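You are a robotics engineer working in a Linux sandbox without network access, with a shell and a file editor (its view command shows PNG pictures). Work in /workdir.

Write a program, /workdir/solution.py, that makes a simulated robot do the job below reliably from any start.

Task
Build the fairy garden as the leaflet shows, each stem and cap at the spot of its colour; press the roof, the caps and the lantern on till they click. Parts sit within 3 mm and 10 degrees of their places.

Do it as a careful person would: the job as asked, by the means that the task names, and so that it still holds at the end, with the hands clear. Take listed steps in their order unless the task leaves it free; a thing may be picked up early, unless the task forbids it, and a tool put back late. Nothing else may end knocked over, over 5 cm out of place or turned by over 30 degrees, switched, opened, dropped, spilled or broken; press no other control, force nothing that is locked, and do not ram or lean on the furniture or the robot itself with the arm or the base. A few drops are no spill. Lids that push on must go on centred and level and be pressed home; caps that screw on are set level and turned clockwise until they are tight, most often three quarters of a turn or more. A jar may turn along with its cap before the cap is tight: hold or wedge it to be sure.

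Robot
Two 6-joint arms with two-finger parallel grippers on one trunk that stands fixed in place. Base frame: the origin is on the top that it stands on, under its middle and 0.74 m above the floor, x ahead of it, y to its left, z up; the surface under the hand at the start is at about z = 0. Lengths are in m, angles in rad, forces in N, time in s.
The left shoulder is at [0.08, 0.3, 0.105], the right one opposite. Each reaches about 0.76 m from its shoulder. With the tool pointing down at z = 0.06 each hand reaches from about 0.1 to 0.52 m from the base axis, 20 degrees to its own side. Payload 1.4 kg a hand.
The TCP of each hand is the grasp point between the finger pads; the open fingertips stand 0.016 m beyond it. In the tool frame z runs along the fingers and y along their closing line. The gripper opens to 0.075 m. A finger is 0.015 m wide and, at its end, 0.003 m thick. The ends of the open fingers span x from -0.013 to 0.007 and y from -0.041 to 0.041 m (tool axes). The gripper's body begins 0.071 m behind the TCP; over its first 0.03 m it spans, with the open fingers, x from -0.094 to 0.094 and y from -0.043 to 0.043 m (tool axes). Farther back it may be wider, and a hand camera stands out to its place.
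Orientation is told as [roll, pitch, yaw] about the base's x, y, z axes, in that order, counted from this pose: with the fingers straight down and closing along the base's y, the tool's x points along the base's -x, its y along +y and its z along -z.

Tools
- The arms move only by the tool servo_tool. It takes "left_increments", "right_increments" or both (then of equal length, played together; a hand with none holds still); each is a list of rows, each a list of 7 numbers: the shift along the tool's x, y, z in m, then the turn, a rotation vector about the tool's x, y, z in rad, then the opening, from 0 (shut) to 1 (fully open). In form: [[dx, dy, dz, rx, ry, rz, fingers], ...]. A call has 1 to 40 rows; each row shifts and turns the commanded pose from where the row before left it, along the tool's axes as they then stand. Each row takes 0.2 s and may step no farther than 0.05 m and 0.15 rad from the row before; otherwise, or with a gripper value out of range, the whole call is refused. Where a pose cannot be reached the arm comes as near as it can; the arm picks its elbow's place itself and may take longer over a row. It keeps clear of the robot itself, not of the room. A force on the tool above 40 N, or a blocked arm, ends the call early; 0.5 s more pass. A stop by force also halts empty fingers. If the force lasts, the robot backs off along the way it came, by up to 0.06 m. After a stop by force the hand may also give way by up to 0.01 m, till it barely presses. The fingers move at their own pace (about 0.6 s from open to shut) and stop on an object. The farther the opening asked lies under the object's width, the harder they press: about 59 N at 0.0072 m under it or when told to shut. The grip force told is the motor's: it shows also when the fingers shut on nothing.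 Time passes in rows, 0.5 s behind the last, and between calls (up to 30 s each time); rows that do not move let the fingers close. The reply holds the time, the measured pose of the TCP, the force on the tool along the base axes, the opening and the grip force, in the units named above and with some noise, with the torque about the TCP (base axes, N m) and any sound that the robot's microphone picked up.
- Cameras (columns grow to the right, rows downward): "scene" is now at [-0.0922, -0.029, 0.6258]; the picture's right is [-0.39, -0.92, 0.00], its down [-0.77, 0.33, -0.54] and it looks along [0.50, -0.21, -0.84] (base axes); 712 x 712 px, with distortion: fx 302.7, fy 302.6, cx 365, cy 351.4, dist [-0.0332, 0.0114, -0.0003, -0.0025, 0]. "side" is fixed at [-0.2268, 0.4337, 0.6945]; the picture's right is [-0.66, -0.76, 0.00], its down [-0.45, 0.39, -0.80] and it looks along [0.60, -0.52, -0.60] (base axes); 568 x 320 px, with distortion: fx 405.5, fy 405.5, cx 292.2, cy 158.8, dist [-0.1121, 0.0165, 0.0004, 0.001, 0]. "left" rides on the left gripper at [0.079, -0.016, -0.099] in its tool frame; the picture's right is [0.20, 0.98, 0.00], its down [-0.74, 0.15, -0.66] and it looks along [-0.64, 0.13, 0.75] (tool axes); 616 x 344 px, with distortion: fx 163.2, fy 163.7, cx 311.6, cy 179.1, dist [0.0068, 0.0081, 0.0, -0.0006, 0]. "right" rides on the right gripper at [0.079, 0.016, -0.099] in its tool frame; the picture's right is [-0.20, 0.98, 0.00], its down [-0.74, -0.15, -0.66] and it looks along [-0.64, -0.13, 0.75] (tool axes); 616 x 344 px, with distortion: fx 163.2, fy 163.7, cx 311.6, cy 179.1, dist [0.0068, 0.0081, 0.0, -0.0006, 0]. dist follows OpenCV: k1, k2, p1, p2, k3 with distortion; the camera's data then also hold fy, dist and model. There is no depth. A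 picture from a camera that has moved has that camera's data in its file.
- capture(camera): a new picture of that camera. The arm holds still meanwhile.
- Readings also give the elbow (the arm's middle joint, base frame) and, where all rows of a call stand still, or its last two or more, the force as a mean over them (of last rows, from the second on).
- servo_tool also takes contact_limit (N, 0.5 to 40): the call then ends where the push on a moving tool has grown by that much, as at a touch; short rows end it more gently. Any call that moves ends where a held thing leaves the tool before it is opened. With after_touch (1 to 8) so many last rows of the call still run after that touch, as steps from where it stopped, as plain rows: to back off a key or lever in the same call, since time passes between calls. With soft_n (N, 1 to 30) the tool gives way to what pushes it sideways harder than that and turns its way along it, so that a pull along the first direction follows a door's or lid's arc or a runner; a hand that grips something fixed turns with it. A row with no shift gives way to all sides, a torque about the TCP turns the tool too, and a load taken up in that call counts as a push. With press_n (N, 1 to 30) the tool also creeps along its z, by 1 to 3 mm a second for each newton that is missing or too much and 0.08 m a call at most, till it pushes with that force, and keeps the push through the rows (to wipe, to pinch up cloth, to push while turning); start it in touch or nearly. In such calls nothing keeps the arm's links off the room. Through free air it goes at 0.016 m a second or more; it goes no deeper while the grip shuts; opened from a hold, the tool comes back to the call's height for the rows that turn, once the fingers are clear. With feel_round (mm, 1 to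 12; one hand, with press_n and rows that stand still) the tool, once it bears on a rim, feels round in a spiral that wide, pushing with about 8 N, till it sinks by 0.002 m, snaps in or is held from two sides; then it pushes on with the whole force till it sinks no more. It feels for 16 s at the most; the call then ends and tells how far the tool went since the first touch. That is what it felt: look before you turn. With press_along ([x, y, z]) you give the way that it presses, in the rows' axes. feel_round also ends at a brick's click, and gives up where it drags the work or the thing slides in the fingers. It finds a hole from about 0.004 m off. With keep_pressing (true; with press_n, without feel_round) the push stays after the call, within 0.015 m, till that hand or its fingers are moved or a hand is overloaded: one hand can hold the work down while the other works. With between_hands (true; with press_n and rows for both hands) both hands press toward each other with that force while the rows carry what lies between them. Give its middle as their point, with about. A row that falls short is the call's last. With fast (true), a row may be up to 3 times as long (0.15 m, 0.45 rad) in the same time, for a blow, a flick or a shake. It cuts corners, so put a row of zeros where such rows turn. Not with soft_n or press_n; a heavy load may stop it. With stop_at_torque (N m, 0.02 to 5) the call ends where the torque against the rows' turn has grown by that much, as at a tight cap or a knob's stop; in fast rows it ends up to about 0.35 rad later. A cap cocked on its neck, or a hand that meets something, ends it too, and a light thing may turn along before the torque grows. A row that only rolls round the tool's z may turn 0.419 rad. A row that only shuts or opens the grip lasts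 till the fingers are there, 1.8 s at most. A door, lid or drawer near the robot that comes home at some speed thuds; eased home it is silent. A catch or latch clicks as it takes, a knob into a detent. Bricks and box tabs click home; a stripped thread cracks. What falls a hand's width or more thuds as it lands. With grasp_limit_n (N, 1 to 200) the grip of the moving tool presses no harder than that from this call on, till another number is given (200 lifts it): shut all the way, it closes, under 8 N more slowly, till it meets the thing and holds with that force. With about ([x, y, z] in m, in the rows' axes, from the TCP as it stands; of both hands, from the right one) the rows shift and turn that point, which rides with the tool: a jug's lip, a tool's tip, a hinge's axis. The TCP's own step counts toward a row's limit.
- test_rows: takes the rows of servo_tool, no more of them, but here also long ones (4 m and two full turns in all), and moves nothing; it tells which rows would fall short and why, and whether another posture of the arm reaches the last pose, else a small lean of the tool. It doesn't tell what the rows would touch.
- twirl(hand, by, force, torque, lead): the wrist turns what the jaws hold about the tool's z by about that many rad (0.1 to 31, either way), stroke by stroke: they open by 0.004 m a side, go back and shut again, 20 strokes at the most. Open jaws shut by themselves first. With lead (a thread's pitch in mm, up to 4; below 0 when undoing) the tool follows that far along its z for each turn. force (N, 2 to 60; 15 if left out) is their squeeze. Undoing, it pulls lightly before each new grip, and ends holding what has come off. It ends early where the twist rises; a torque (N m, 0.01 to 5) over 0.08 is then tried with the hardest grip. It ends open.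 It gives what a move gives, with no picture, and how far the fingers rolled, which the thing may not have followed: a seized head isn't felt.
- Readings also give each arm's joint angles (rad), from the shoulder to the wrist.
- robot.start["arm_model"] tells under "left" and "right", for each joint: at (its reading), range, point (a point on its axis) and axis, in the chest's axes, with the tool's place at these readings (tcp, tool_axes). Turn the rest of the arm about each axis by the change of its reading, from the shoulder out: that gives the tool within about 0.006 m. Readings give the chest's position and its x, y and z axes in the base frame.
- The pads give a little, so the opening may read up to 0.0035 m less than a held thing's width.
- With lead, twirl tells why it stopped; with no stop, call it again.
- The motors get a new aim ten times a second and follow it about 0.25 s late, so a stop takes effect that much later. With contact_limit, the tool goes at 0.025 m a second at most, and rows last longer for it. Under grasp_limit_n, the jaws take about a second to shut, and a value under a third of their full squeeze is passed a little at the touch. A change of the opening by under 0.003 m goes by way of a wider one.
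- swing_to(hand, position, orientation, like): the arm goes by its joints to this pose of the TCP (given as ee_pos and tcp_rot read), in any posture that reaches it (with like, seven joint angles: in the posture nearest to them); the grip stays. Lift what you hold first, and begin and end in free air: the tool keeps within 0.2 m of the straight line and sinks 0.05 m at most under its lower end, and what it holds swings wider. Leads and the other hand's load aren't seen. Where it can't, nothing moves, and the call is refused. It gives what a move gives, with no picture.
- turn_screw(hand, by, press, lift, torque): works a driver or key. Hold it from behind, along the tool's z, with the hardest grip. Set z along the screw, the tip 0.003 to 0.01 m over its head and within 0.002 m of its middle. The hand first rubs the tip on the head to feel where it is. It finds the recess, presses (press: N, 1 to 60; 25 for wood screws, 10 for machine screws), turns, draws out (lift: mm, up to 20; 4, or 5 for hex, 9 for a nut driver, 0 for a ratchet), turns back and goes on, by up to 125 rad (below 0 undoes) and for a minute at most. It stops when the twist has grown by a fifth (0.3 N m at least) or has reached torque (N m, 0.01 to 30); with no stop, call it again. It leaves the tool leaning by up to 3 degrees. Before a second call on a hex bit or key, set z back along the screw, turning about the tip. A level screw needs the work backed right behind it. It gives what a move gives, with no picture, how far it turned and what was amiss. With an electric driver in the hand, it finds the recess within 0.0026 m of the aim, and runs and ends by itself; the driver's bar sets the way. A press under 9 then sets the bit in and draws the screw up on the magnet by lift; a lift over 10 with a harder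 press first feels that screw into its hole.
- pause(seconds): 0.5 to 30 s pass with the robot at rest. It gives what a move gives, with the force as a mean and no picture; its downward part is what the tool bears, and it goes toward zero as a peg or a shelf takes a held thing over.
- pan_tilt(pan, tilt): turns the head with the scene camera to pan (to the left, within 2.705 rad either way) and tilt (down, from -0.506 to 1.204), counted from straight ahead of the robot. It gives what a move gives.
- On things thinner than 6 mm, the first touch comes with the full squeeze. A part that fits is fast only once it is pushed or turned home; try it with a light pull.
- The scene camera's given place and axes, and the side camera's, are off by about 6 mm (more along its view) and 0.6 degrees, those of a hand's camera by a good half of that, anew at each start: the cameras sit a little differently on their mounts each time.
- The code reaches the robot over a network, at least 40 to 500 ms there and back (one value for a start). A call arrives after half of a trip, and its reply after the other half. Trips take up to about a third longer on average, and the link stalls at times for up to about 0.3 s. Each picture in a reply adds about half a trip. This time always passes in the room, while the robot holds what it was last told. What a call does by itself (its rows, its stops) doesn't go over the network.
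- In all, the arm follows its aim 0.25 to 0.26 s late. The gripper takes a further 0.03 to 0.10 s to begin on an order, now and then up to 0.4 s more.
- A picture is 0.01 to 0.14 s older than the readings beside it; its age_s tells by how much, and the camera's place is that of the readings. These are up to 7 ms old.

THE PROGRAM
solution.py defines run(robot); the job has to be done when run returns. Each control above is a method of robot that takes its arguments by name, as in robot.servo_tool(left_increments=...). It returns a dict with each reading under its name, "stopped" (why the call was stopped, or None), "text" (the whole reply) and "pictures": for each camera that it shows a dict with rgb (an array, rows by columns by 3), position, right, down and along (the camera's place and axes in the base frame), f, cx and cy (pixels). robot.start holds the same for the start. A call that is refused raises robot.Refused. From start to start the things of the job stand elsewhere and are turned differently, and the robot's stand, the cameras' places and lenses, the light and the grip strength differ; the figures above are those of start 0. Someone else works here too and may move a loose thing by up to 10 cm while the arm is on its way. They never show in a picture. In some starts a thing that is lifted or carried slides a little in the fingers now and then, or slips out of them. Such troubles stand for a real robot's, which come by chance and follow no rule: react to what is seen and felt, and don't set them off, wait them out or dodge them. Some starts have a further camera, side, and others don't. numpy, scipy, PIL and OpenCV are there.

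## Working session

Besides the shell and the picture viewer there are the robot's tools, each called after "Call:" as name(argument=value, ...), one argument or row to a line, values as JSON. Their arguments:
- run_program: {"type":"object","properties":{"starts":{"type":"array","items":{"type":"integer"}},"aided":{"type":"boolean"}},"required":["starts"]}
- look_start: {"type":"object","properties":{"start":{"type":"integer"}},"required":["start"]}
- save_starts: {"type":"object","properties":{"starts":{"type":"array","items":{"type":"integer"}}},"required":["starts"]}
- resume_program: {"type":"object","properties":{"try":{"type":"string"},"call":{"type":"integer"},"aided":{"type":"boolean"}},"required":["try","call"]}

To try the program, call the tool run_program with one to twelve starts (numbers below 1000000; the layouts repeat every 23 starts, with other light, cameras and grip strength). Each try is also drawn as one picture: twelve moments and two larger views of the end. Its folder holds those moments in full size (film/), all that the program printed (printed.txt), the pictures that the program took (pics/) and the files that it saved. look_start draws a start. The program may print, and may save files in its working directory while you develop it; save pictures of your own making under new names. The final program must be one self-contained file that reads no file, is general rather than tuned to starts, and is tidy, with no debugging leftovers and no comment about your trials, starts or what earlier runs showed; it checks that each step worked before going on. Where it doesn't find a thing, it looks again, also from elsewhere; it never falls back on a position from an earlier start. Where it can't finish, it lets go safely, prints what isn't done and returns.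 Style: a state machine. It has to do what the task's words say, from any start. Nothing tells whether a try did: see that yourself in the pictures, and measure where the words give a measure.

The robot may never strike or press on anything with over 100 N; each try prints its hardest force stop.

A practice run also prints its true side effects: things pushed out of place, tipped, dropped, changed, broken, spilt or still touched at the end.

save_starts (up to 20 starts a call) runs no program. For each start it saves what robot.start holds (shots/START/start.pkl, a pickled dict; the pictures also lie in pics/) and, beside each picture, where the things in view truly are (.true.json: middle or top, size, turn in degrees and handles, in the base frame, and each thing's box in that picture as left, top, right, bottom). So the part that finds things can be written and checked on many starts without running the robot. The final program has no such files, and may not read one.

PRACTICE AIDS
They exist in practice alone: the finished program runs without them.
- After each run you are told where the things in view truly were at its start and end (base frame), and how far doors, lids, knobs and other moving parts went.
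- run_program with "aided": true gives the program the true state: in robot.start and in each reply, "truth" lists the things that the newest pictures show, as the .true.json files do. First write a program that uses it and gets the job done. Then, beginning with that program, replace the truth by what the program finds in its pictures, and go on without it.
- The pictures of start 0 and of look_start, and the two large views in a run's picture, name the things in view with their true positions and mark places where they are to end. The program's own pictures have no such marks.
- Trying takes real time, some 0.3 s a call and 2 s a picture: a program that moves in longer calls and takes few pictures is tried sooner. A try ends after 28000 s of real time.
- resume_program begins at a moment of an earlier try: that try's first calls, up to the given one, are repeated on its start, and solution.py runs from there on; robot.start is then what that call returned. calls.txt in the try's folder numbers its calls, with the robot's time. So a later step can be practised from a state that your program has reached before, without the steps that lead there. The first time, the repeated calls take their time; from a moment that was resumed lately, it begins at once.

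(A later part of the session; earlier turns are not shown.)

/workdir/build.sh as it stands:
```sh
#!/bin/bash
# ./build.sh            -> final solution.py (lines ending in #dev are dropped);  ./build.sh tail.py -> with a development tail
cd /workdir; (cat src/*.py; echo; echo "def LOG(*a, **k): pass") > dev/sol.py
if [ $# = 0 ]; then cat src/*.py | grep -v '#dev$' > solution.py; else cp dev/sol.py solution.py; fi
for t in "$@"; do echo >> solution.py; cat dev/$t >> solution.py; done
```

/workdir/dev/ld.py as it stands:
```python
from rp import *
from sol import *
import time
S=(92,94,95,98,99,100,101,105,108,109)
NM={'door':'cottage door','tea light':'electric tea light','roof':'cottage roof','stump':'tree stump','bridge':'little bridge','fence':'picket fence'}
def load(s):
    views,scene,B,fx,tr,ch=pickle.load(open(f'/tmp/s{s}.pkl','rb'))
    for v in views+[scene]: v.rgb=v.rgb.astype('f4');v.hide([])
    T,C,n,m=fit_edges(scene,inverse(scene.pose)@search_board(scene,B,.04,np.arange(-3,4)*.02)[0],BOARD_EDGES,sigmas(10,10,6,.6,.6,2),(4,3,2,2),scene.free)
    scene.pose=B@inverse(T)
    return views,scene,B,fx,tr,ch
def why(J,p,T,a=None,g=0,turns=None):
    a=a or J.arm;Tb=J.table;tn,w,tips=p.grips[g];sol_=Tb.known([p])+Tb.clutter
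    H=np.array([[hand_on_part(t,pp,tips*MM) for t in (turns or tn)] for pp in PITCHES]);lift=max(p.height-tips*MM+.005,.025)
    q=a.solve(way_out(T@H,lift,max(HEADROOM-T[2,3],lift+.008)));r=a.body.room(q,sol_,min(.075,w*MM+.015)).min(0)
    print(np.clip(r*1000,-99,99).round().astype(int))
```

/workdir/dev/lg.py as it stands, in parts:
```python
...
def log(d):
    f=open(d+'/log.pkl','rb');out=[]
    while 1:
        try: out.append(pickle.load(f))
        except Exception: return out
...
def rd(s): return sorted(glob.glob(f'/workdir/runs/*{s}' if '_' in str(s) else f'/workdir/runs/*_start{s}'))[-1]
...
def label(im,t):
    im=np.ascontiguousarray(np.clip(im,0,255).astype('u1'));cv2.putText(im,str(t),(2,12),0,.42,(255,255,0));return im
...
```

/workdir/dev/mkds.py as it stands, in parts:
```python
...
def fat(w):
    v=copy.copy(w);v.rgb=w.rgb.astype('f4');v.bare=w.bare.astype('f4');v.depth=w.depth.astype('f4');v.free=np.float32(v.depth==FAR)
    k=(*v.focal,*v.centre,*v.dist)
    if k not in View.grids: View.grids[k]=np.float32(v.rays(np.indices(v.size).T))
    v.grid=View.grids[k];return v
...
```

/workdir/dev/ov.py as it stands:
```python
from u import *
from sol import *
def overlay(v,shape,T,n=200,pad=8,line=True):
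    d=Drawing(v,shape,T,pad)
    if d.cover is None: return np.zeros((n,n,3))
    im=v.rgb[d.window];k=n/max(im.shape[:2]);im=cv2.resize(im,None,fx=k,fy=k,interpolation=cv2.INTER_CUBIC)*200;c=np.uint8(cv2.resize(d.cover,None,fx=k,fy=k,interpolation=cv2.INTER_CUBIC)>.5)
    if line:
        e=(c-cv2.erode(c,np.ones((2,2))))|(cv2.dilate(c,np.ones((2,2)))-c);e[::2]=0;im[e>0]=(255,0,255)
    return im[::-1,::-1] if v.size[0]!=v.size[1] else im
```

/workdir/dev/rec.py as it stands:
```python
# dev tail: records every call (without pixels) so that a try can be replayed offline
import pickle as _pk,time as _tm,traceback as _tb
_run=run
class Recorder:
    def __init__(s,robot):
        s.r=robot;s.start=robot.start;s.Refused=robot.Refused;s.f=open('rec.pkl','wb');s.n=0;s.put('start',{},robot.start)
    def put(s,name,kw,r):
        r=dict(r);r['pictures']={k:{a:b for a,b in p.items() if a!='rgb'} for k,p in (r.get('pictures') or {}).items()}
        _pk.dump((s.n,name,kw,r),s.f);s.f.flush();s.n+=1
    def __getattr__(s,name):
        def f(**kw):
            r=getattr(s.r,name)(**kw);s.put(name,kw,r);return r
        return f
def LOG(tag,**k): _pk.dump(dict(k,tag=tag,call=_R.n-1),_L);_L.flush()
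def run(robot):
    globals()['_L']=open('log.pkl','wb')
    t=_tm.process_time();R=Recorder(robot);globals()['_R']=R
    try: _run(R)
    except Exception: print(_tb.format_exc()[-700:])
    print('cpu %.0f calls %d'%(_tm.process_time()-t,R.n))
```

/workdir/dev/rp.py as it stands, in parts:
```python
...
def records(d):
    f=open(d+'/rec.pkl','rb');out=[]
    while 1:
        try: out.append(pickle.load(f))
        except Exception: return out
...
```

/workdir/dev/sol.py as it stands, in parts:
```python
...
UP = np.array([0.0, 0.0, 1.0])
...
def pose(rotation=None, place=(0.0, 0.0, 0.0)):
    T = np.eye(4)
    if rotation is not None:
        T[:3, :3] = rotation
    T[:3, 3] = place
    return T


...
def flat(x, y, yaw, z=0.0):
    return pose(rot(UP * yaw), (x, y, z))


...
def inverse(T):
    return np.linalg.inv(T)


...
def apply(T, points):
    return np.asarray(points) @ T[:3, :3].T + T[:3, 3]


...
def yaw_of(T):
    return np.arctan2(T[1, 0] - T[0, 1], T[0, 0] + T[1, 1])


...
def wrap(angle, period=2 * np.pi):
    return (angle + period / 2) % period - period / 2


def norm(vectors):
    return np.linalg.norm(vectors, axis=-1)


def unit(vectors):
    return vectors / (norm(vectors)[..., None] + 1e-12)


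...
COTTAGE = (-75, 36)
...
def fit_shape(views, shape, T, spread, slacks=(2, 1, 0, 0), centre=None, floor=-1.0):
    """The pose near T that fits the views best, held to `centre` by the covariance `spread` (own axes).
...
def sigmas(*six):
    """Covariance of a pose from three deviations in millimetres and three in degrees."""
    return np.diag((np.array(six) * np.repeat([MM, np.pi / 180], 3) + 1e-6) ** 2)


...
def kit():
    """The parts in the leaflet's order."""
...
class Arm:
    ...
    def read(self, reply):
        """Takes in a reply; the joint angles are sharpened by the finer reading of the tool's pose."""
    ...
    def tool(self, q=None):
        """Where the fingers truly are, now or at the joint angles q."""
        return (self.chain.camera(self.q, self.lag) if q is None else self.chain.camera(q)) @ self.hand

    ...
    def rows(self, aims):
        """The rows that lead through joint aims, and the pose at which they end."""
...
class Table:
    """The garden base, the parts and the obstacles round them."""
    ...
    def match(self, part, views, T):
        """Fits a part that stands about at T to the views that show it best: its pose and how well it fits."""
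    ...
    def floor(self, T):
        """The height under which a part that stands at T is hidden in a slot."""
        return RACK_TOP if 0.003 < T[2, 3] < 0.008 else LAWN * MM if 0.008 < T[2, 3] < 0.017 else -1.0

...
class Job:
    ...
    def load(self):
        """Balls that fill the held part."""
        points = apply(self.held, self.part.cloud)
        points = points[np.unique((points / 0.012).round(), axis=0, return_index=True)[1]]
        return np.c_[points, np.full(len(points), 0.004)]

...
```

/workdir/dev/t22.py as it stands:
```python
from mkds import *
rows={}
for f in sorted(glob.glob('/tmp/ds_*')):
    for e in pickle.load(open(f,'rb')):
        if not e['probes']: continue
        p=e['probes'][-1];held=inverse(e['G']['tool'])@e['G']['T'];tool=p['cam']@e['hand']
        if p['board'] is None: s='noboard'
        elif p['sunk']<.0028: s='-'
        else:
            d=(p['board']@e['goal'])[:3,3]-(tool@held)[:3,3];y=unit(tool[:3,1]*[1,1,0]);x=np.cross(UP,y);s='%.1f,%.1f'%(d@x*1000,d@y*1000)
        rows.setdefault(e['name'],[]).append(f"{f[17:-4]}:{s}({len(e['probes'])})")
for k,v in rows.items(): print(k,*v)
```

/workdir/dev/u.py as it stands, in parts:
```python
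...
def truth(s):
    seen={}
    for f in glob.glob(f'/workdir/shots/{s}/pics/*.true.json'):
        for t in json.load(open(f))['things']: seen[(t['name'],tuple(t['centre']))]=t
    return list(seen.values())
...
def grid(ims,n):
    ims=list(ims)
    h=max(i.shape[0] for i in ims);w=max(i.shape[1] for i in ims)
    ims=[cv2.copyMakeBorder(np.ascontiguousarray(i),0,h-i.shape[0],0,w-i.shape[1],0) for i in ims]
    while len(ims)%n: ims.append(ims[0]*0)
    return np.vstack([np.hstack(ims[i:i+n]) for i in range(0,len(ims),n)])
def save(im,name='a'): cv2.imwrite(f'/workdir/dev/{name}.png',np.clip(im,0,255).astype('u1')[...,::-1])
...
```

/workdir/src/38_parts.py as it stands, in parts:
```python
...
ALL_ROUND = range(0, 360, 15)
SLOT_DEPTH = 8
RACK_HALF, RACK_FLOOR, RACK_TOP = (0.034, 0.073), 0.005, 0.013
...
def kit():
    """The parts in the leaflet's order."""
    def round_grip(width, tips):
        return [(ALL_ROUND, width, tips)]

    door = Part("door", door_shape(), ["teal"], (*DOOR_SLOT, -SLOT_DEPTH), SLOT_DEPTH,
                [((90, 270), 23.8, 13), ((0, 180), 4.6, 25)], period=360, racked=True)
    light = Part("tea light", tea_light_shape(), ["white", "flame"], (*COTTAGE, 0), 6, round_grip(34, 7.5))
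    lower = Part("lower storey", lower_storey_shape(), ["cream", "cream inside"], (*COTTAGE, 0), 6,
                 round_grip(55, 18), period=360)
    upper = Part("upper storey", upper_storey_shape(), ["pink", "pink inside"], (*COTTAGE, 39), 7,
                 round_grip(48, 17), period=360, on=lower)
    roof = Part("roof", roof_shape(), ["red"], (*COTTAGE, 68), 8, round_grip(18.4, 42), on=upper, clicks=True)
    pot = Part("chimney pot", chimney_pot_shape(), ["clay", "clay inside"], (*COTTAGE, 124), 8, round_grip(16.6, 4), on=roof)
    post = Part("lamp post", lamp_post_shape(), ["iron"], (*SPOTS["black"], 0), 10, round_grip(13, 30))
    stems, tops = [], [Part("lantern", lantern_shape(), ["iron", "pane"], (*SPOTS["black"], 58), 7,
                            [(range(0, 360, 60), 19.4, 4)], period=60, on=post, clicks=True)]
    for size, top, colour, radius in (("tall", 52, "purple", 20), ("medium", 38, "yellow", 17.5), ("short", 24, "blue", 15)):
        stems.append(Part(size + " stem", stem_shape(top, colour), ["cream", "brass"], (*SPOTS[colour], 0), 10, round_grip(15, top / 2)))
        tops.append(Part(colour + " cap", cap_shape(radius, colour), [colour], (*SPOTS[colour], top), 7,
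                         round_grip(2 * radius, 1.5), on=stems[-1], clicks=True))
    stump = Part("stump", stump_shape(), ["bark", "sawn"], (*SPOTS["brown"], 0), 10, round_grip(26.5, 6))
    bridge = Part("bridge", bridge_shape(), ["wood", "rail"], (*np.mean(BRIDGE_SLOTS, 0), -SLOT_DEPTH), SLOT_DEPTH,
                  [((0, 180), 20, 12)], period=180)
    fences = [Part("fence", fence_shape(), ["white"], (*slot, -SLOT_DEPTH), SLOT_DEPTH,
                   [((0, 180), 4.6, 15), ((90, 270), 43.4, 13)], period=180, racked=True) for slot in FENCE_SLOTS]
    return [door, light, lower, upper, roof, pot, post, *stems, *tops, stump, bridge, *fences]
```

```bash
cd /workdir/dev; export OMP_NUM_THREADS=1 OPENBLAS_NUM_THREADS=1; python t22.py; cat > t28.py <<'E'
from mkds import *
rec=records(rd('014_start94'))
r=[x for x in rec if x[1]=='capture'][30][3]
print(r.keys());print(r['truth'][:3] if isinstance(r['truth'],list) else str(r['truth'])[:1500])
ds=pickle.load(open('/tmp/ds_014_start94.pkl','rb'));P={p.name:p for p in kit()};ims=[]
for e in ds:
    if 'hover' not in e: continue
    held=inverse(e['G']['tool'])@e['G']['T']
    for k in('grasp','hover'):
        v=fat(e[k]);ims.append(label(overlay(v,P[e['name']].shape,v.pose@e['hand']@held,190),e['name']))
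save(grid(ims,8))
E
python t28.py
```

```text
door 1:-1.7,-0.5(4) 11:-(4) 19:-(13) 4:-(13) 92:-(13) 94:-0.8,0.1(1)
tea light 1:-(13) 11:-(12) 19:3.2,0.7(12) 4:-(13) 92:-(13) 94:1.9,0.0(1)
lower storey 1:-0.4,-0.0(2) 11:0.7,0.4(2) 19:-0.0,0.2(9) 4:-(3) 92:-(13) 94:-0.6,-0.1(1)
upper storey 1:-(2) 11:0.3,0.2(7) 19:1.1,1.1(1) 4:-1.1,-0.9(1) 94:-0.5,-0.5(1)
roof 1:-4.6,-0.3(1) 11:-3.5,3.2(1) 19:-0.5,1.4(1) 4:-2.6,-1.4(1) 94:-2.2,-1.0(4)
lamp post 1:0.3,-0.4(1) 11:-0.9,0.4(4) 19:-2.1,14.2(11) 4:-0.5,0.1(1) 92:-(13) 94:-0.5,0.2(1)
tall stem 1:-1.6,-0.2(1) 19:0.5,0.7(1) 4:-1.2,0.1(2) 92:-(8) 94:-2.1,-0.3(4)
medium stem 1:-1.7,0.4(1) 19:-0.4,0.5(1) 4:-1.3,0.4(1) 92:-7.4,-11.6(6) 94:-1.6,-0.2(2)
short stem 1:-(13) 19:-1.2,0.3(2) 4:-1.4,-0.0(1) 94:-0.5,0.2(1)
lantern 1:-0.7,0.7(4) 11:-2.0,1.0(1) 4:-1.0,1.1(3) 94:-1.3,1.6(1)
purple cap 1:-1.8,0.5(1) 4:-0.9,0.9(1) 92:-3.8,-15.6(6) 94:-1.1,0.0(1)
yellow cap 1:-0.6,0.8(1) 4:-0.7,0.8(1) 92:-0.8,6.4(1) 94:-1.0,0.2(1)
stump 1:-1.4,-0.1(1) 11:-12.4,-15.5(4) 19:2.2,0.3(1) 4:-0.6,-0.1(1) 92:0.4,7.1(1)
bridge 1:-1.0,-0.2(1) 11:-1.5,-0.2(1) 19:0.1,0.3(1) 4:-0.3,-0.1(2) 92:-(13) 94:-0.2,0.2(1)
fence 1:-3.1,-0.6(12) 1:-1.1,-0.6(1) 1:-0.8,0.5(2) 19:1.0,-20.0(2) 4:-(1) 4:0.6,-0.3(3) 4:-(13) 92:-(13) 92:0.8,0.7(2) 94:0.7,0.3(1) 94:-0.1,0.6(1)
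chimney pot 19:-(2) 4:0.1,-0.3(2) 94:1.0,1.1(7)
blue cap 19:0.4,0.1(2) 4:-0.9,-0.1(3) 94:1.0,0.4(1)
dict_keys(['stopped', 'text', 'taken', 'truth', 'pictures'])
[{'name': 'garden base', 'centre': [0.293, -0.344, 0.015], 'size': [0.28, 0.18, 0.03], 'yaw': -86.0, 'tilt': 0, 'foot_top_z': [0.0, 0.03]}, {'name': 'electric tea light', 'centre': [0.318, -0.267, 0.092], 'size': [0.034, 0.034, 0.033], 'yaw': -154.0, 'tilt': 1, 'foot_top_z': [0.075, 0.109]}, {'name': 'lower storey', 'centre': [0.287, -0.139, 0.023], 'size': [0.055, 0.055, 0.046], 'yaw': -84.0, 'tilt': 0, 'foot_top_z': [0.0, 0.046]}]
```

View /workdir/dev/a.png

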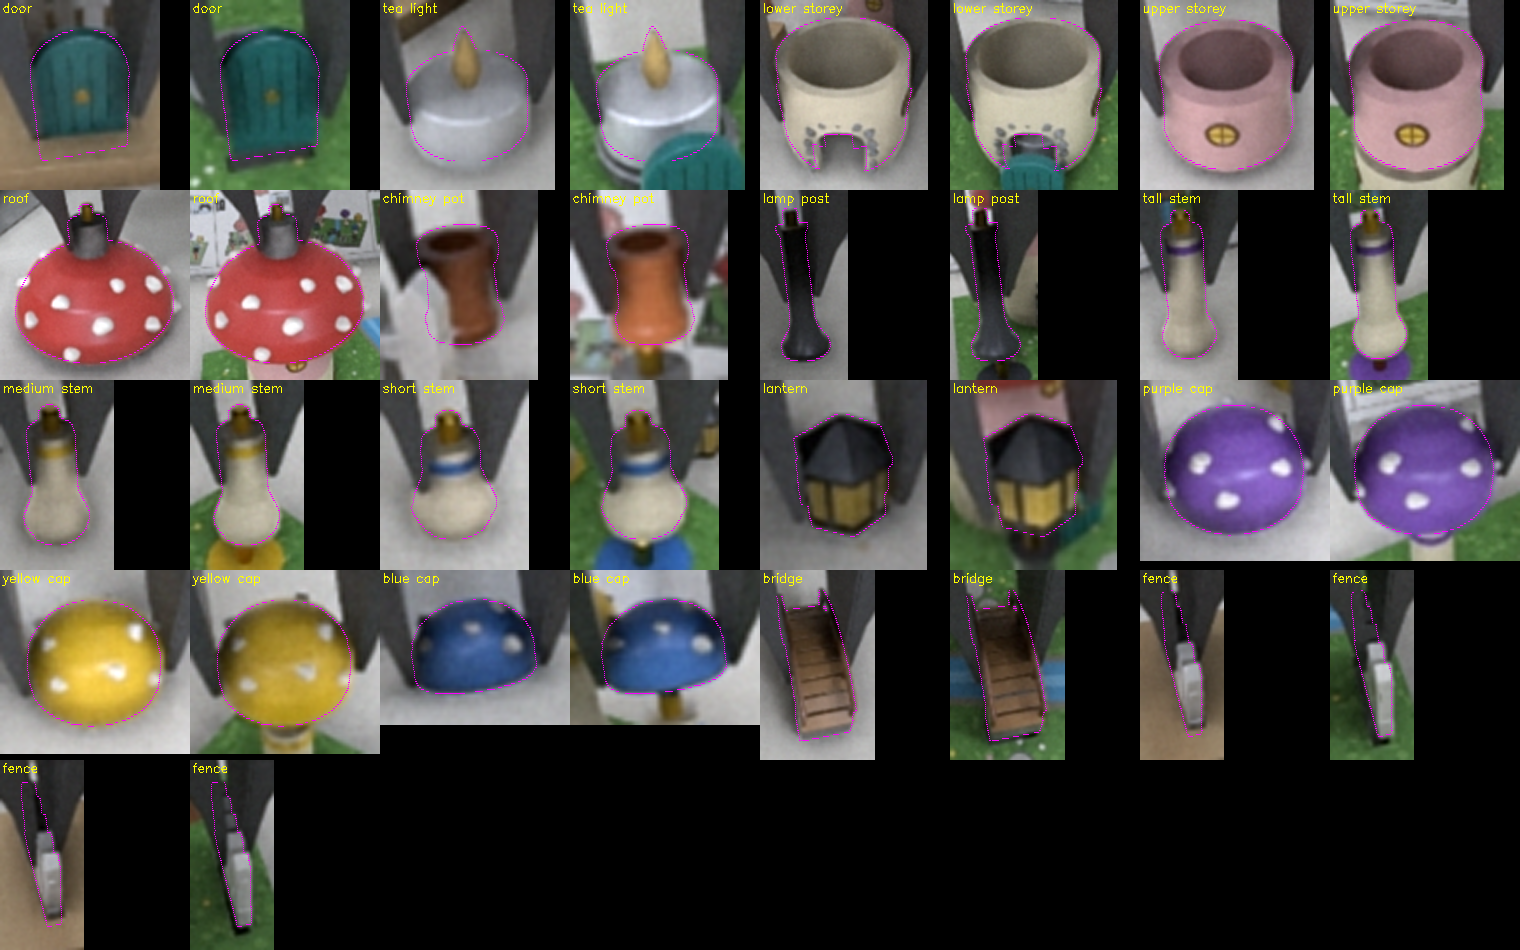

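```bash
cd /workdir; export OMP_NUM_THREADS=1 OPENBLAS_NUM_THREADS=1; python - <<'E'
import re
s=open('src/38_parts.py').read()
s=s.replace('SLOT_DEPTH = 8','SLOT_DEPTH = 7').replace('(*COTTAGE, 68), 8,','(*COTTAGE, 70), 7,').replace('(*COTTAGE, 124)','(*COTTAGE, 126)')
open('src/38_parts.py','w').write(s)
E
./build.sh rec.py; cd dev; cat > t28.py <<'E'
from mkds import *
P={p.name:p for p in kit()};rows={}
for f in sorted(glob.glob('/tmp/ds_*')):
    rec=records(rd(f[8:-4]))
    for e in pickle.load(open(f,'rb')):
        if 'hover' not in e or e['G']['quality']<.3: continue
        p=P[e['name']];tool=e['G']['tool'];T=e['G']['T'];y=unit(tool[:3,1]*[1,1,0]);x=np.cross(UP,y);o=[]
        for k,w in enumerate([e['grasp']]+e['carry'][:2]+[e['hover']]):
            v=fat(w);v.pose=tool@inverse(e['hand'])
            F,q,C=fit_shape([v],p.shape,T,sigmas(2,2,.1,.3,.3,3*bool(p.period)),(2,1,1,0,0,0),floor=Table().floor(T) if k==0 else -1)
            o.append('%5.1f %4.1f %4.1f q%.2f'%((F[:3,3]-T[:3,3])@x*1000,apply(inverse(tool)@F,UP*(tool[2,3]-.01-T[2,3]))[1]*1000,np.degrees(wrap(yaw_of(F)-np.arctan2(x[1],x[0]),np.pi/2))*p.flat_sided,q))
        rows.setdefault(e['name'],[]).append(f"  {f[17:-4]:3s}"+' |'.join(o))
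for k,v in rows.items(): print(k);print('\n'.join(v))
E
python t28.py
```

```text
door
  1    0.1  0.4  0.1 q0.70 | -0.8  0.5 -0.2 q0.81 | -1.2  0.5 -0.9 q0.78 | -0.6  0.4  0.5 q0.73
  11  -0.0 -0.6  0.9 q0.63 | -0.9 -0.5 -2.1 q0.82 | -1.0 -0.6 -2.0 q0.84 | -0.8 -0.6 -2.2 q0.79
  19  -0.0  0.0 -0.0 q0.61 | -0.9  0.1 -1.3 q0.72 | -0.9 -0.1 -1.4 q0.74 | -0.8  0.0 -1.2 q0.72
  4   -0.3  0.4  0.4 q0.57 | -1.4  0.4 -2.7 q0.74 | -1.6  0.2 -2.5 q0.81 | -1.4  0.4 -2.6 q0.79
  92  -0.2 -0.1 -0.1 q0.59 | -1.8 -0.1 -2.2 q0.68 | -1.3 -0.0 -1.6 q0.74 | -1.7 -0.1 -2.9 q0.81
  94  -0.2  0.0  0.5 q0.61 | -1.3 -0.1 -0.7 q0.80 | -1.8 -0.2 -1.0 q0.80 | -1.4 -0.1 -1.5 q0.79
tea light
  1   -1.0 -0.3  0.0 q0.67 |  2.5 -0.0  0.0 q0.81 |  2.5 -0.1  0.0 q0.80 |  3.0  0.0  0.0 q0.77
  11  -1.3 -0.6 -0.0 q0.60 |  1.3 -0.6 -0.0 q0.77 |  1.0 -0.7 -0.0 q0.77 |  1.7 -0.7 -0.0 q0.72
  19  -1.9 -0.7 -0.0 q0.59 |  1.6 -0.3 -0.0 q0.75 |  1.5 -0.4 -0.0 q0.77 |  1.3 -0.3 -0.0 q0.75
  4   -1.2 -0.4  0.0 q0.62 |  2.4 -0.3  0.0 q0.77 |  2.3 -0.1  0.0 q0.78 |  2.1 -0.4  0.0 q0.73
  92  -0.6 -0.1  0.0 q0.66 |  1.9 -0.1  0.0 q0.78 |  1.9 -0.1  0.0 q0.78 |  2.3 -0.1  0.0 q0.75
  94  -1.4 -0.1 -0.0 q0.63 |  2.5  0.1 -0.0 q0.80 |  2.4  0.2 -0.0 q0.81 |  2.4  0.1 -0.0 q0.63
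lower storey
  1    0.1  0.1 -0.0 q0.75 |  0.7 -0.1 -0.0 q0.79 |  0.8 -0.1 -0.0 q0.79 |  0.4 -0.0 -0.0 q0.80
  11   0.1 -0.3 -0.0 q0.74 |  0.8 -0.5 -0.0 q0.75 |  0.8 -0.5 -0.0 q0.76 |  0.7 -0.7 -0.0 q0.76
  19   0.2 -0.3 -0.0 q0.71 |  0.7 -0.3 -0.0 q0.71 |  0.7 -0.2 -0.0 q0.71 |  0.7 -0.2 -0.0 q0.72
  4    0.0 -0.3 -0.0 q0.77 |  0.9 -0.3 -0.0 q0.77 |  0.9 -0.3 -0.0 q0.77 |  0.7 -0.4 -0.0 q0.78
  92   0.1 -0.7  0.0 q0.75 |  0.6 -0.7  0.0 q0.78 |  0.6 -0.7  0.0 q0.77 |  0.4 -0.7  0.0 q0.76
  94   0.2 -0.0 -0.0 q0.75 |  1.1  0.1 -0.0 q0.74 |  1.1  0.2 -0.0 q0.75 |  0.6  0.2 -0.0 q0.76
upper storey
  1    0.1  0.2 -0.0 q0.83 |  0.1  0.0 -0.0 q0.84 |  0.2  0.0 -0.0 q0.84 | -0.3 -0.1 -0.0 q0.84
  11   0.2 -0.4  0.0 q0.77 |  0.5 -0.2  0.0 q0.80 |  0.6 -0.2  0.0 q0.81 |  0.5 -0.2  0.0 q0.81
  19   0.2 -0.1 -0.0 q0.79 |  0.5 -0.0 -0.0 q0.80 |  0.5 -0.0 -0.0 q0.80 |  0.5 -0.1 -0.0 q0.78
  4    0.2 -0.2 -0.0 q0.81 |  0.7 -0.1 -0.0 q0.83 |  0.8 -0.1 -0.0 q0.82 |  0.7 -0.2 -0.0 q0.83
  94   0.2 -0.0 -0.0 q0.85 |  0.5  0.2 -0.0 q0.84 |  0.6  0.2 -0.0 q0.84 |  0.5  0.1 -0.0 q0.84
roof
  1   -0.2  0.5 -0.0 q0.61 |  0.2  0.7 -0.0 q0.67 |  0.2  0.6 -0.0 q0.67 |  0.2  0.6 -0.0 q0.68
  11  -0.1  0.7 -0.0 q0.68 |  0.4  0.4 -0.0 q0.69 |  0.4  0.4 -0.0 q0.69 |  0.4  0.4 -0.0 q0.68
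  19   0.5  0.2 -0.0 q0.68 |  1.0  0.2 -0.0 q0.71 |  1.0  0.2 -0.0 q0.72 |  1.1  0.2 -0.0 q0.72
  4    0.1  0.7 -0.0 q0.64 |  0.8  0.6 -0.0 q0.71 |  0.7  0.6 -0.0 q0.71 |  0.7  0.5 -0.0 q0.71
  94  -0.0  0.8 -0.0 q0.70 |  0.5  0.7 -0.0 q0.70 |  0.5  0.7 -0.0 q0.70 |  0.5  0.6 -0.0 q0.70
lamp post
  1    0.0  0.5  0.0 q0.85 | -0.5  0.2  0.0 q0.84 | -0.3  0.2  0.0 q0.82 |  0.7 -0.0  0.0 q0.77
  11   0.0  0.0  0.0 q0.85 |  0.2 -0.1  0.0 q0.83 |  0.1  0.0  0.0 q0.81 |  0.1 -0.2  0.0 q0.76
  19  -0.1  0.2  0.0 q0.79 | -0.4  0.1  0.0 q0.79 | -0.4  0.0  0.0 q0.80 | -0.6 -0.0  0.0 q0.79
  4   -0.0  0.1  0.0 q0.83 | -0.5  0.3  0.0 q0.84 | -0.4  0.2  0.0 q0.85 | -0.4  0.2  0.0 q0.83
  92  -0.1  0.3  0.0 q0.85 | -0.6  0.1  0.0 q0.86 | -0.5  0.2  0.0 q0.84 | -0.4  0.4  0.0 q0.79
  94  -0.0  0.4  0.0 q0.84 | -0.3  0.3  0.0 q0.82 | -0.1  0.4  0.0 q0.81 | -0.5  0.3  0.0 q0.78
tall stem
  1   -0.1  0.1  0.0 q0.61 |  0.5  0.4  0.0 q0.71 |  0.4  0.2  0.0 q0.74 |  0.1  0.3  0.0 q0.76
  19  -0.2 -0.4  0.0 q0.62 |  0.9 -0.3  0.0 q0.69 |  1.0 -0.2  0.0 q0.69 |  0.7 -0.2  0.0 q0.73
  4   -0.0 -0.0  0.0 q0.61 |  0.6 -0.0  0.0 q0.65 |  0.4 -0.2  0.0 q0.68 |  0.2 -0.2  0.0 q0.73
  92  -0.0 -0.6  0.0 q0.62 |  1.0  0.0  0.0 q0.68 |  0.8 -0.0  0.0 q0.71 |  0.5 -0.2  0.0 q0.73
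  94   0.5  0.4  0.0 q0.59 |  0.2  0.1  0.0 q0.71 |  0.1  0.0  0.0 q0.76 | -0.1  0.2  0.0 q0.76
medium stem
  1   -0.0  0.0  0.0 q0.64 |  0.4  0.5  0.0 q0.71 |  0.3  0.5  0.0 q0.73 |  0.2  0.2  0.0 q0.76
  19  -0.0 -0.2  0.0 q0.61 |  0.6 -0.1  0.0 q0.67 |  0.6 -0.1  0.0 q0.70 |  0.5 -0.1  0.0 q0.71
  4   -0.1 -0.1  0.0 q0.63 |  0.8  0.3  0.0 q0.68 |  0.7  0.1  0.0 q0.73 |  0.6 -0.1  0.0 q0.76
  92  -0.1 -0.4  0.0 q0.62 |  0.9  0.2  0.0 q0.64 |  0.9  0.1  0.0 q0.67 |  0.6 -0.1  0.0 q0.70
  94   0.1  0.5  0.0 q0.59 |  0.2  0.4  0.0 q0.73 |  0.4  0.4  0.0 q0.74 |  0.3  0.4  0.0 q0.76
short stem
  1    0.1  1.5  0.0 q0.62 |  0.5  1.4  0.0 q0.56 | -0.5  1.4  0.0 q0.62 | -1.0  1.3  0.0 q0.69
  11   0.2  0.1  0.0 q0.67 |  0.4  0.3  0.0 q0.63 | -0.0  0.3  0.0 q0.72 | -0.1  0.2  0.0 q0.73
  19  -0.7 -0.2 -0.0 q0.54 | -0.3 -0.1 -0.0 q0.66 | -0.3 -0.1 -0.0 q0.63 | -0.3 -0.1 -0.0 q0.63
  4    0.0  0.1 -0.0 q0.56 |  0.7  0.3 -0.0 q0.70 |  0.5  0.1 -0.0 q0.72 |  0.6  0.1 -0.0 q0.73
  94  -0.0  0.0  0.0 q0.62 |  0.7  0.3  0.0 q0.73 |  0.4  0.2  0.0 q0.74 |  0.6  0.2  0.0 q0.74
lantern
  1   -0.1  0.7  0.0 q0.74 | -0.8  0.5  0.0 q0.72 | -0.9  0.6  0.0 q0.74 | -0.6  0.3  0.0 q0.69
  11   0.2 -0.2  0.0 q0.80 |  0.2 -0.2  0.0 q0.70 |  0.3 -0.2  0.0 q0.68 |  0.2 -0.4  0.0 q0.69
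  4   -0.0 -0.1  0.0 q0.75 |  0.2 -0.2  0.0 q0.68 |  0.2 -0.2  0.0 q0.67 |  0.1 -0.4  0.0 q0.66
  94  -0.0  0.1  0.0 q0.81 |  0.2 -0.0  0.0 q0.73 |  0.3 -0.0  0.0 q0.72 |  0.2 -0.0  0.0 q0.73
purple cap
  1    0.0  0.6  0.0 q0.71 | -0.1  0.5  0.0 q0.74 |  0.1  0.5  0.0 q0.74 |  0.2  0.6  0.0 q0.74
  4    0.0 -0.3 -0.0 q0.70 | -0.1  0.0 -0.0 q0.69 |  0.0  0.0 -0.0 q0.69 |  0.2  0.2 -0.0 q0.70
  92   3.1  0.6  0.0 q0.66 |  5.2  0.5  0.0 q0.73 |  4.9  0.6  0.0 q0.71 |  5.6  0.6  0.0 q0.75
  94  -0.0  0.4  0.0 q0.73 |  0.1  0.4  0.0 q0.73 |  0.1  0.3  0.0 q0.74 |  0.2  0.3  0.0 q0.75
yellow cap
  1   -0.1  0.9  0.0 q0.66 |  0.2  0.7  0.0 q0.68 |  0.4  0.8  0.0 q0.68 |  0.6  0.8  0.0 q0.68
  4    0.1 -0.3  0.0 q0.62 |  0.4  0.1  0.0 q0.67 |  0.6  0.2  0.0 q0.67 |  0.5  0.2  0.0 q0.67
  92   1.0  0.5  0.0 q0.68 |  1.3  0.2  0.0 q0.70 |  1.2  0.1  0.0 q0.71 |  1.3  0.3  0.0 q0.68
  94  -0.1  0.3 -0.0 q0.70 |  0.0  0.1 -0.0 q0.70 |  0.1  0.1 -0.0 q0.70 |  0.1  0.1 -0.0 q0.69
stump
  1   -0.1  0.3  0.0 q0.82 | -0.5  0.2  0.0 q0.82 |  0.7  0.8  0.0 q0.81 |  0.9  0.7  0.0 q0.80
  11  -0.1  0.1  0.0 q0.76 | -0.5  0.1  0.0 q0.73 | -0.9 -0.1  0.0 q0.72 |  0.5  0.1  0.0 q0.71
  19  -0.1 -0.3  0.0 q0.77 | -0.3 -0.4  0.0 q0.74 |  0.2 -0.2  0.0 q0.69 |  0.5 -0.1  0.0 q0.67
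  4   -0.1 -0.1  0.0 q0.65 | -1.0 -0.1  0.0 q0.71 | -0.4  0.4  0.0 q0.69 |  0.3  0.3  0.0 q0.68
bridge
  1   -0.2  0.7 -0.2 q0.73 | -1.2  0.5  0.9 q0.69 | -1.3  0.1 -0.4 q0.71 | -1.2  0.2 -0.2 q0.68
  11  -0.6  0.1 -0.2 q0.74 | -1.0  0.9  3.5 q0.69 | -1.5 -0.3 -0.2 q0.73 | -0.9  0.0  0.3 q0.73
  19   0.0 -0.3 -0.9 q0.60 | -0.2 -0.2  0.3 q0.70 | -0.5 -0.3 -0.2 q0.70 | -0.9 -0.3 -0.0 q0.69
  4    0.0  0.2 -0.0 q0.67 | -0.9  0.1  1.4 q0.70 | -0.9 -0.1  0.1 q0.70 | -1.0  0.0  0.3 q0.70
  92  -0.1 -2.1 -3.3 q0.73 | -0.8 -0.9 -1.9 q0.75 | -0.5 -0.9 -2.1 q0.73 | -0.4 -0.9 -2.0 q0.71
  94  -0.2  0.1  0.1 q0.63 | -0.6 -0.3  0.9 q0.72 | -0.5 -0.1  0.6 q0.71 |  0.3  0.0  0.6 q0.69
fence
  1   -0.9  0.3 -1.3 q0.61 | -2.2  0.1 -0.4 q0.61 | -2.4  0.3 -0.0 q0.72 | -2.5  0.2  0.1 q0.74
  1   -0.2  0.4 -0.4 q0.68 | -0.4 -0.1 -0.8 q0.67 | -0.5  0.4  0.4 q0.72 | -1.4  0.1  0.6 q0.70
  1    0.4 -0.2 -0.5 q0.58 |  0.5  0.3  0.1 q0.58 |  0.8 -0.0 -0.0 q0.65 |  0.6 -0.2 -0.1 q0.65
  19  -1.5  0.1 -0.5 q0.57 | -2.4 -0.5 -1.7 q0.59 | -2.3 -0.5 -1.6 q0.65 | -2.6 -0.5 -1.3 q0.62
  4    1.0  0.1  0.0 q0.65 | -0.6 -0.1  0.2 q0.48 | -0.7  0.0  0.3 q0.53 | -0.4 -0.1  0.2 q0.65
  4   -0.1 -0.2  0.2 q0.72 |  0.6  1.6  4.7 q0.68 |  0.5  0.0  0.3 q0.75 |  0.0 -0.0  0.9 q0.77
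  4   -0.2  0.4  2.0 q0.70 |  0.2 -0.3 -0.1 q0.60 |  0.4 -0.3 -0.2 q0.67 |  0.2 -0.1  0.5 q0.68
  92  -1.7 -0.1 -1.2 q0.71 | -3.4  0.5  1.2 q0.61 | -3.6 -0.0 -0.2 q0.71 | -3.7 -0.1  0.3 q0.73
  92  -0.2 -0.3 -0.3 q0.74 |  0.2 -0.1  0.4 q0.73 |  0.2 -0.3  0.2 q0.77 |  0.0 -0.1  0.9 q0.77
  94  -0.1  0.2  0.8 q0.71 |  0.3  0.0  0.7 q0.65 |  0.2 -0.0  0.6 q0.65 |  0.1 -0.1  0.5 q0.66
  94  -0.3  0.0  0.3 q0.66 | -0.2 -0.1 -0.2 q0.54 | -0.0 -0.1  0.5 q0.67 | -0.2 -0.1  0.7 q0.72
chimney pot
  19  -0.0 -0.1 -0.0 q0.71 | -0.3 -0.2 -0.0 q0.73 | -0.4 -0.1 -0.0 q0.72 |  0.1  0.1 -0.0 q0.70
  4   -0.0 -0.3 -0.0 q0.70 | -0.1 -0.4 -0.0 q0.70 | -0.2 -0.5 -0.0 q0.69 |  0.7 -0.4 -0.0 q0.68
  94  -0.2 -1.6 -0.0 q0.61 |  0.1 -0.0 -0.0 q0.73 |  0.4  0.0 -0.0 q0.72 |  0.6  0.2 -0.0 q0.69
blue cap
  19  -0.1 -0.7 -0.0 q0.66 | -0.2 -0.6 -0.0 q0.72 | -0.1 -0.5 -0.0 q0.69 | -0.1 -0.5 -0.0 q0.70
  4   -0.1  0.9 -0.0 q0.59 | -0.4  0.9 -0.0 q0.64 |  0.0  1.1 -0.0 q0.62 |  0.1  1.1 -0.0 q0.63
  94  -0.5 -0.4 -0.0 q0.72 | -1.0 -0.4 -0.0 q0.76 | -1.1 -0.3 -0.0 q0.76 | -1.2 -0.5 -0.0 q0.74
```

```bash
cd /workdir/dev; export OMP_NUM_THREADS=1 OPENBLAS_NUM_THREADS=1; cat > t29.py <<'E'
from mkds import *
P={p.name:p for p in kit()};ims=[]
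name=sys.argv[1];p=P[name]
for f in sorted(glob.glob('/tmp/ds_*')):
    rec=records(rd(f[8:-4]))
    for e in pickle.load(open(f,'rb')):
        if e['name']!=name or 'verify' not in e: continue
        held=inverse(e['G']['tool'])@e['G']['T']
        v=fat(e['carry'][0]);ims.append(label(overlay(v,p.on.shape,v.board@p.on.goal,240,25),f[17:-4]) if v.board is not None else np.zeros((9,9,3),'u1'))
        for k in('hover','after'):
            v=fat(e[k]);ims.append(label(overlay(v,p.shape,v.pose@e['hand']@held,240,25),k))
        v=fat(e['verify']);B=v.board if v.board is not None else e['after'].board
        ims.append(label(overlay(v,p.shape,B@p.goal,240,25),'verify'))
        print(f)
        L=log(rd(f[8:-4]));n1=[x['call'] for x in L if x['tag']=='verify' and x['name']==name][0]
        last=None
        for n,nm,kw,r in rec[e['call']:n1+1]:
            if nm=='capture':
                t={x['name']:x for x in r['truth']};a,b=t.get(NM.get(name,name)),t.get(p.on.name)
                s=[(x['centre'],x['tilt']) for x in(a,b) if x]
                if s!=last and (n>n1-9 or n<e['call']+12): print('  ',n,s)
                last=s
save(grid(ims,4))
E
python t29.py roof
```

```text
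/tmp/ds_014_start1.pkl
   454 [([0.431, 0.023, 0.032], 1), ([0.296, -0.21, 0.078], 0)]
   458 [([0.295, -0.211, 0.156], 1), ([0.296, -0.21, 0.078], 0)]
   463 [([0.298, -0.21, 0.147], 1), ([0.296, -0.21, 0.078], 0)]
   465 [([0.294, -0.212, 0.128], 1), ([0.296, -0.21, 0.078], 0)]
   490 [([0.292, -0.213, 0.123], 3), ([0.294, -0.211, 0.078], 3)]
   495 [([0.297, -0.21, 0.122], 0), ([0.297, -0.21, 0.078], 0)]
/tmp/ds_014_start11.pkl
   589 [([0.48, -0.046, 0.032], 1), ([0.3, -0.283, 0.047], 45)]
   593 [([0.316, -0.271, 0.162], 1), ([0.3, -0.283, 0.047], 45)]
   597 [([0.317, -0.266, 0.148], 2), ([0.3, -0.283, 0.047], 45)]
   599 [([0.313, -0.27, 0.136], 1), ([0.3, -0.283, 0.047], 45)]
   624 [([0.243, -0.281, 0.083], 27), ([0.296, -0.286, 0.048], 55)]
   629 [([0.236, -0.277, 0.065], 43), ([0.297, -0.287, 0.048], 55)]
/tmp/ds_014_start19.pkl
   721 [([0.432, 0.003, 0.032], 0), ([0.387, -0.227, 0.078], 0)]
   725 [([0.391, -0.228, 0.154], 0), ([0.387, -0.227, 0.078], 0)]
   729 [([0.388, -0.227, 0.146], 1), ([0.387, -0.227, 0.078], 0)]
   731 [([0.389, -0.227, 0.13], 0), ([0.387, -0.227, 0.078], 0)]
   756 [([0.389, -0.228, 0.122], 1), ([0.388, -0.228, 0.078], 1)]
   761 [([0.387, -0.226, 0.122], 0), ([0.387, -0.226, 0.078], 0)]
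/tmp/ds_014_start4.pkl
   595 [([0.438, 0.022, 0.032], 1), ([0.383, -0.213, 0.078], 0)]
   599 [([0.387, -0.215, 0.159], 1), ([0.383, -0.213, 0.078], 0)]
   603 [([0.385, -0.211, 0.148], 1), ([0.383, -0.213, 0.078], 0)]
   605 [([0.386, -0.211, 0.131], 1), ([0.383, -0.213, 0.078], 0)]
   630 [([0.384, -0.213, 0.122], 0), ([0.384, -0.213, 0.077], 0)]
   635 [([0.384, -0.213, 0.122], 0), ([0.384, -0.213, 0.078], 0)]
/tmp/ds_014_start94.pkl
   198 [([0.472, -0.028, 0.032], 1), ([0.324, -0.266, 0.078], 0)]
   202 [([0.328, -0.265, 0.161], 1), ([0.324, -0.266, 0.078], 0)]
   205 [([0.327, -0.267, 0.149], 1), ([0.324, -0.266, 0.078], 0)]
   207 [([0.323, -0.267, 0.132], 1), ([0.324, -0.266, 0.078], 0)]
   269 [([0.327, -0.266, 0.123], 2), ([0.326, -0.266, 0.078], 1)]
   274 [([0.324, -0.267, 0.122], 0), ([0.324, -0.267, 0.078], 0)]
```

View /workdir/dev/a.png

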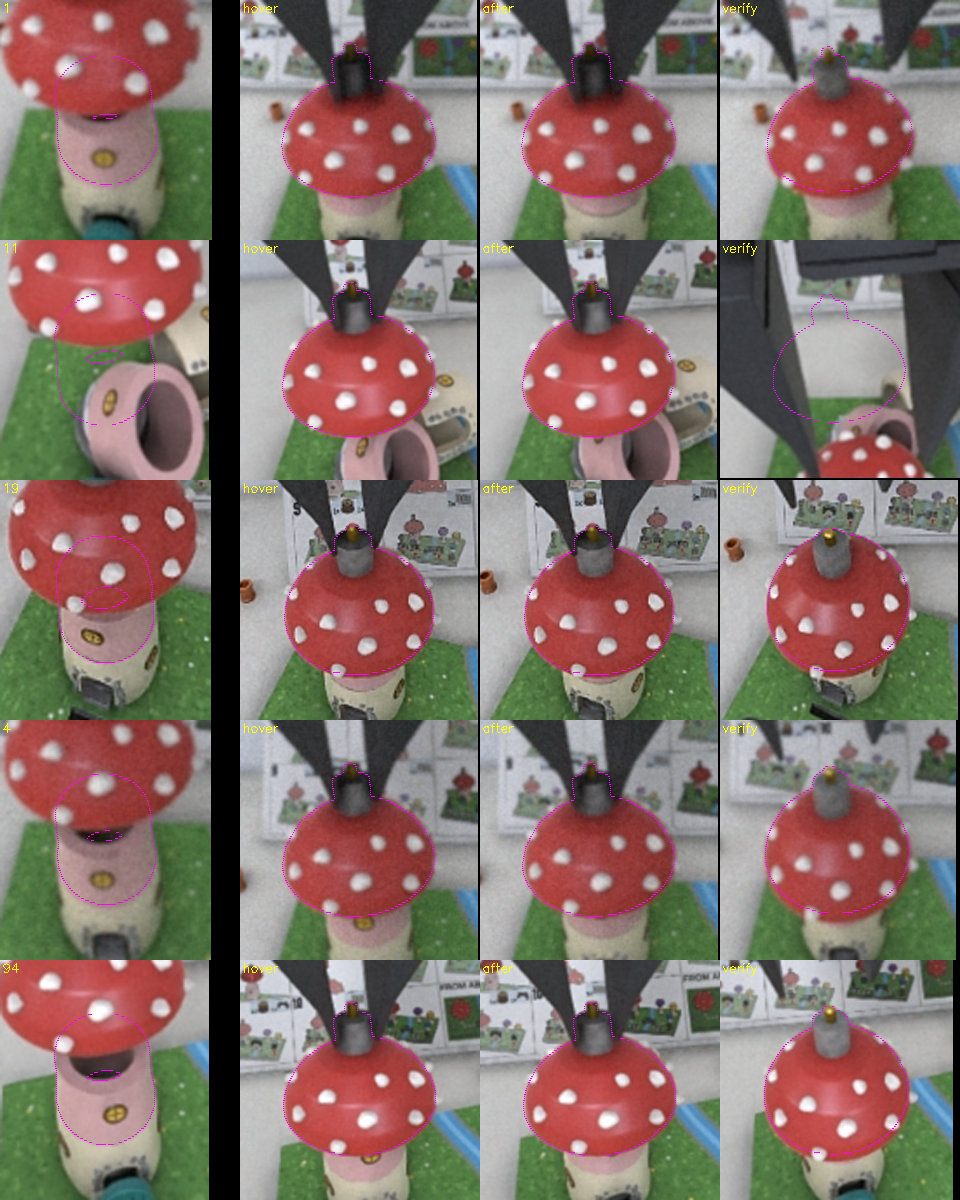

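```bash
cd /workdir/dev; export OMP_NUM_THREADS=1 OPENBLAS_NUM_THREADS=1; cat > t30.py <<'E'
from lg import *
import collections
seen=collections.Counter();ex={}
for d in glob.glob('../runs/01[2-5]*'):
    if not os.path.exists(d+'/rec.pkl'): continue
    for n,nm,kw,r in records(d)[1:]:
        for l in r['text'].split('\n'):
            if re.match(r'(left_|right_|clock|chest|head|\w+ joints allow)',l) or nm=='capture': continue
            k=re.sub(r'[-\d.]+','#',l)[:400];seen[k]+=1;ex[k]=(d[8:],n,nm,l[:420],r['stopped'])
for k,c in seen.most_common(22): print(c,ex[k])
for s in range(0,23,2):
    t=truth(s);R=[x for x in t if 'rack' in x['name']]
    if not R: continue
    T=flat(*R[0]['centre'][:2],np.radians(R[0]['yaw']))
    print(s,R[0]['size'],[(x['name'][-5:],*(apply(inverse(T),x['centre'])[:2]*1000).round().astype(int).tolist(),x['yaw']-R[0]['yaw']) for x in t if x['name'] in('picket fence','cottage door') and norm(apply(inverse(T),x['centre']))<.1])
E
python t30.py; cat t11.py
```

```text
928 ('014_start11', 1060, 'servo_tool', 'stops so far: 1, the hardest at 41 N', None)
17 ('014_start94', 796, 'servo_tool', 'heard: snap', None)
7 ('014_start19', 1251, 'servo_tool', 'stops so far: 1', None)
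4 ('014_start11', 1058, 'servo_tool', 'stopped in row 5 (right hand): the force on the tool passed its limit at 41 N (the readings are from after the stop); the commanded pose is now the measured one', 'stopped in row 5 (right hand): the force on the tool passed its limit at 41 N (the readings are from after the stop); the commanded pose is now the measured one')
4 ('014_start94', 818, 'servo_tool', "right hand out of reach, approached as far as the arm can: row 9 (row 9: the arm would meet the robot's body; short by 0.009 m and 0.017 rad)", None)
3 ('014_start19', 1244, 'servo_tool', 'the right forearm leant on something, up to 21 N', 'stopped in row 8 (right hand): the arm was blocked; the commanded pose is now the measured one')
3 ('014_start4', 472, 'servo_tool', 'heard: thud', None)
1 ('014_start92', 1875, 'servo_tool', 'right hand out of reach, approached as far as the arm can: row 5 (row 5: the arm would meet the other arm; short by 0.029 m and 0.07 rad)', None)
1 ('014_start92', 1877, 'servo_tool', 'the left upper arm leant on something, up to 8 N', None)
1 ('014_start19', 1244, 'servo_tool', 'stopped in row 8 (right hand): the arm was blocked; the commanded pose is now the measured one', 'stopped in row 8 (right hand): the arm was blocked; the commanded pose is now the measured one')
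1 ('014_start11', 841, 'servo_tool', 'stopped in row 4 (right hand): the held thing left the tool; the commanded pose is now the measured one', 'stopped in row 4 (right hand): the held thing left the tool; the commanded pose is now the measured one')
# grip feasibility on all layouts from truth
from ld import *
import sys
for k in [int(a) for a in sys.argv[1:]] or range(23):
    R=Fake(k);J=Job(R);Tb=J.table;Tb.find_room(J.overview(R.start['pictures']['scene']));tr=truth(k);Tb.clutter=[]
    b=[t for t in tr if t['name']=='garden base'][0];Tb.board=flat(*b['centre'][:2],np.radians(b['yaw']));used=set();t0=time.time()
    for p in Tb.parts:
        tt=[i for i,x in enumerate(tr) if x['name']==NM.get(p.name,p.name) and i not in used]
        if tt: used.add(tt[0]);x=tr[tt[0]];p.pose=flat(*x['centre'][:2],np.radians(x['yaw']),x['foot_top_z'][0])
    out=''
    for p in Tb.parts:
        G=Tb.board@p.goal
        if p.pose is not None:
            for a in J.arms:
                g=max(find_grips(a,p,G,Tb.known([p])),key=lambda g:g.score,default=None)
                if g: break
            if not g: out+=f'**{p.name} NONE {p.pose[:2,3].round(2)}** '
            elif g.score<-10 or a.side=='left': out+=f'{p.name[:5]} {a.side[0]}{g.score:.0f} p{g.key[1]/2:.2f} '
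        p.pose=G
    print(k,round(time.time()-t0),out)
```

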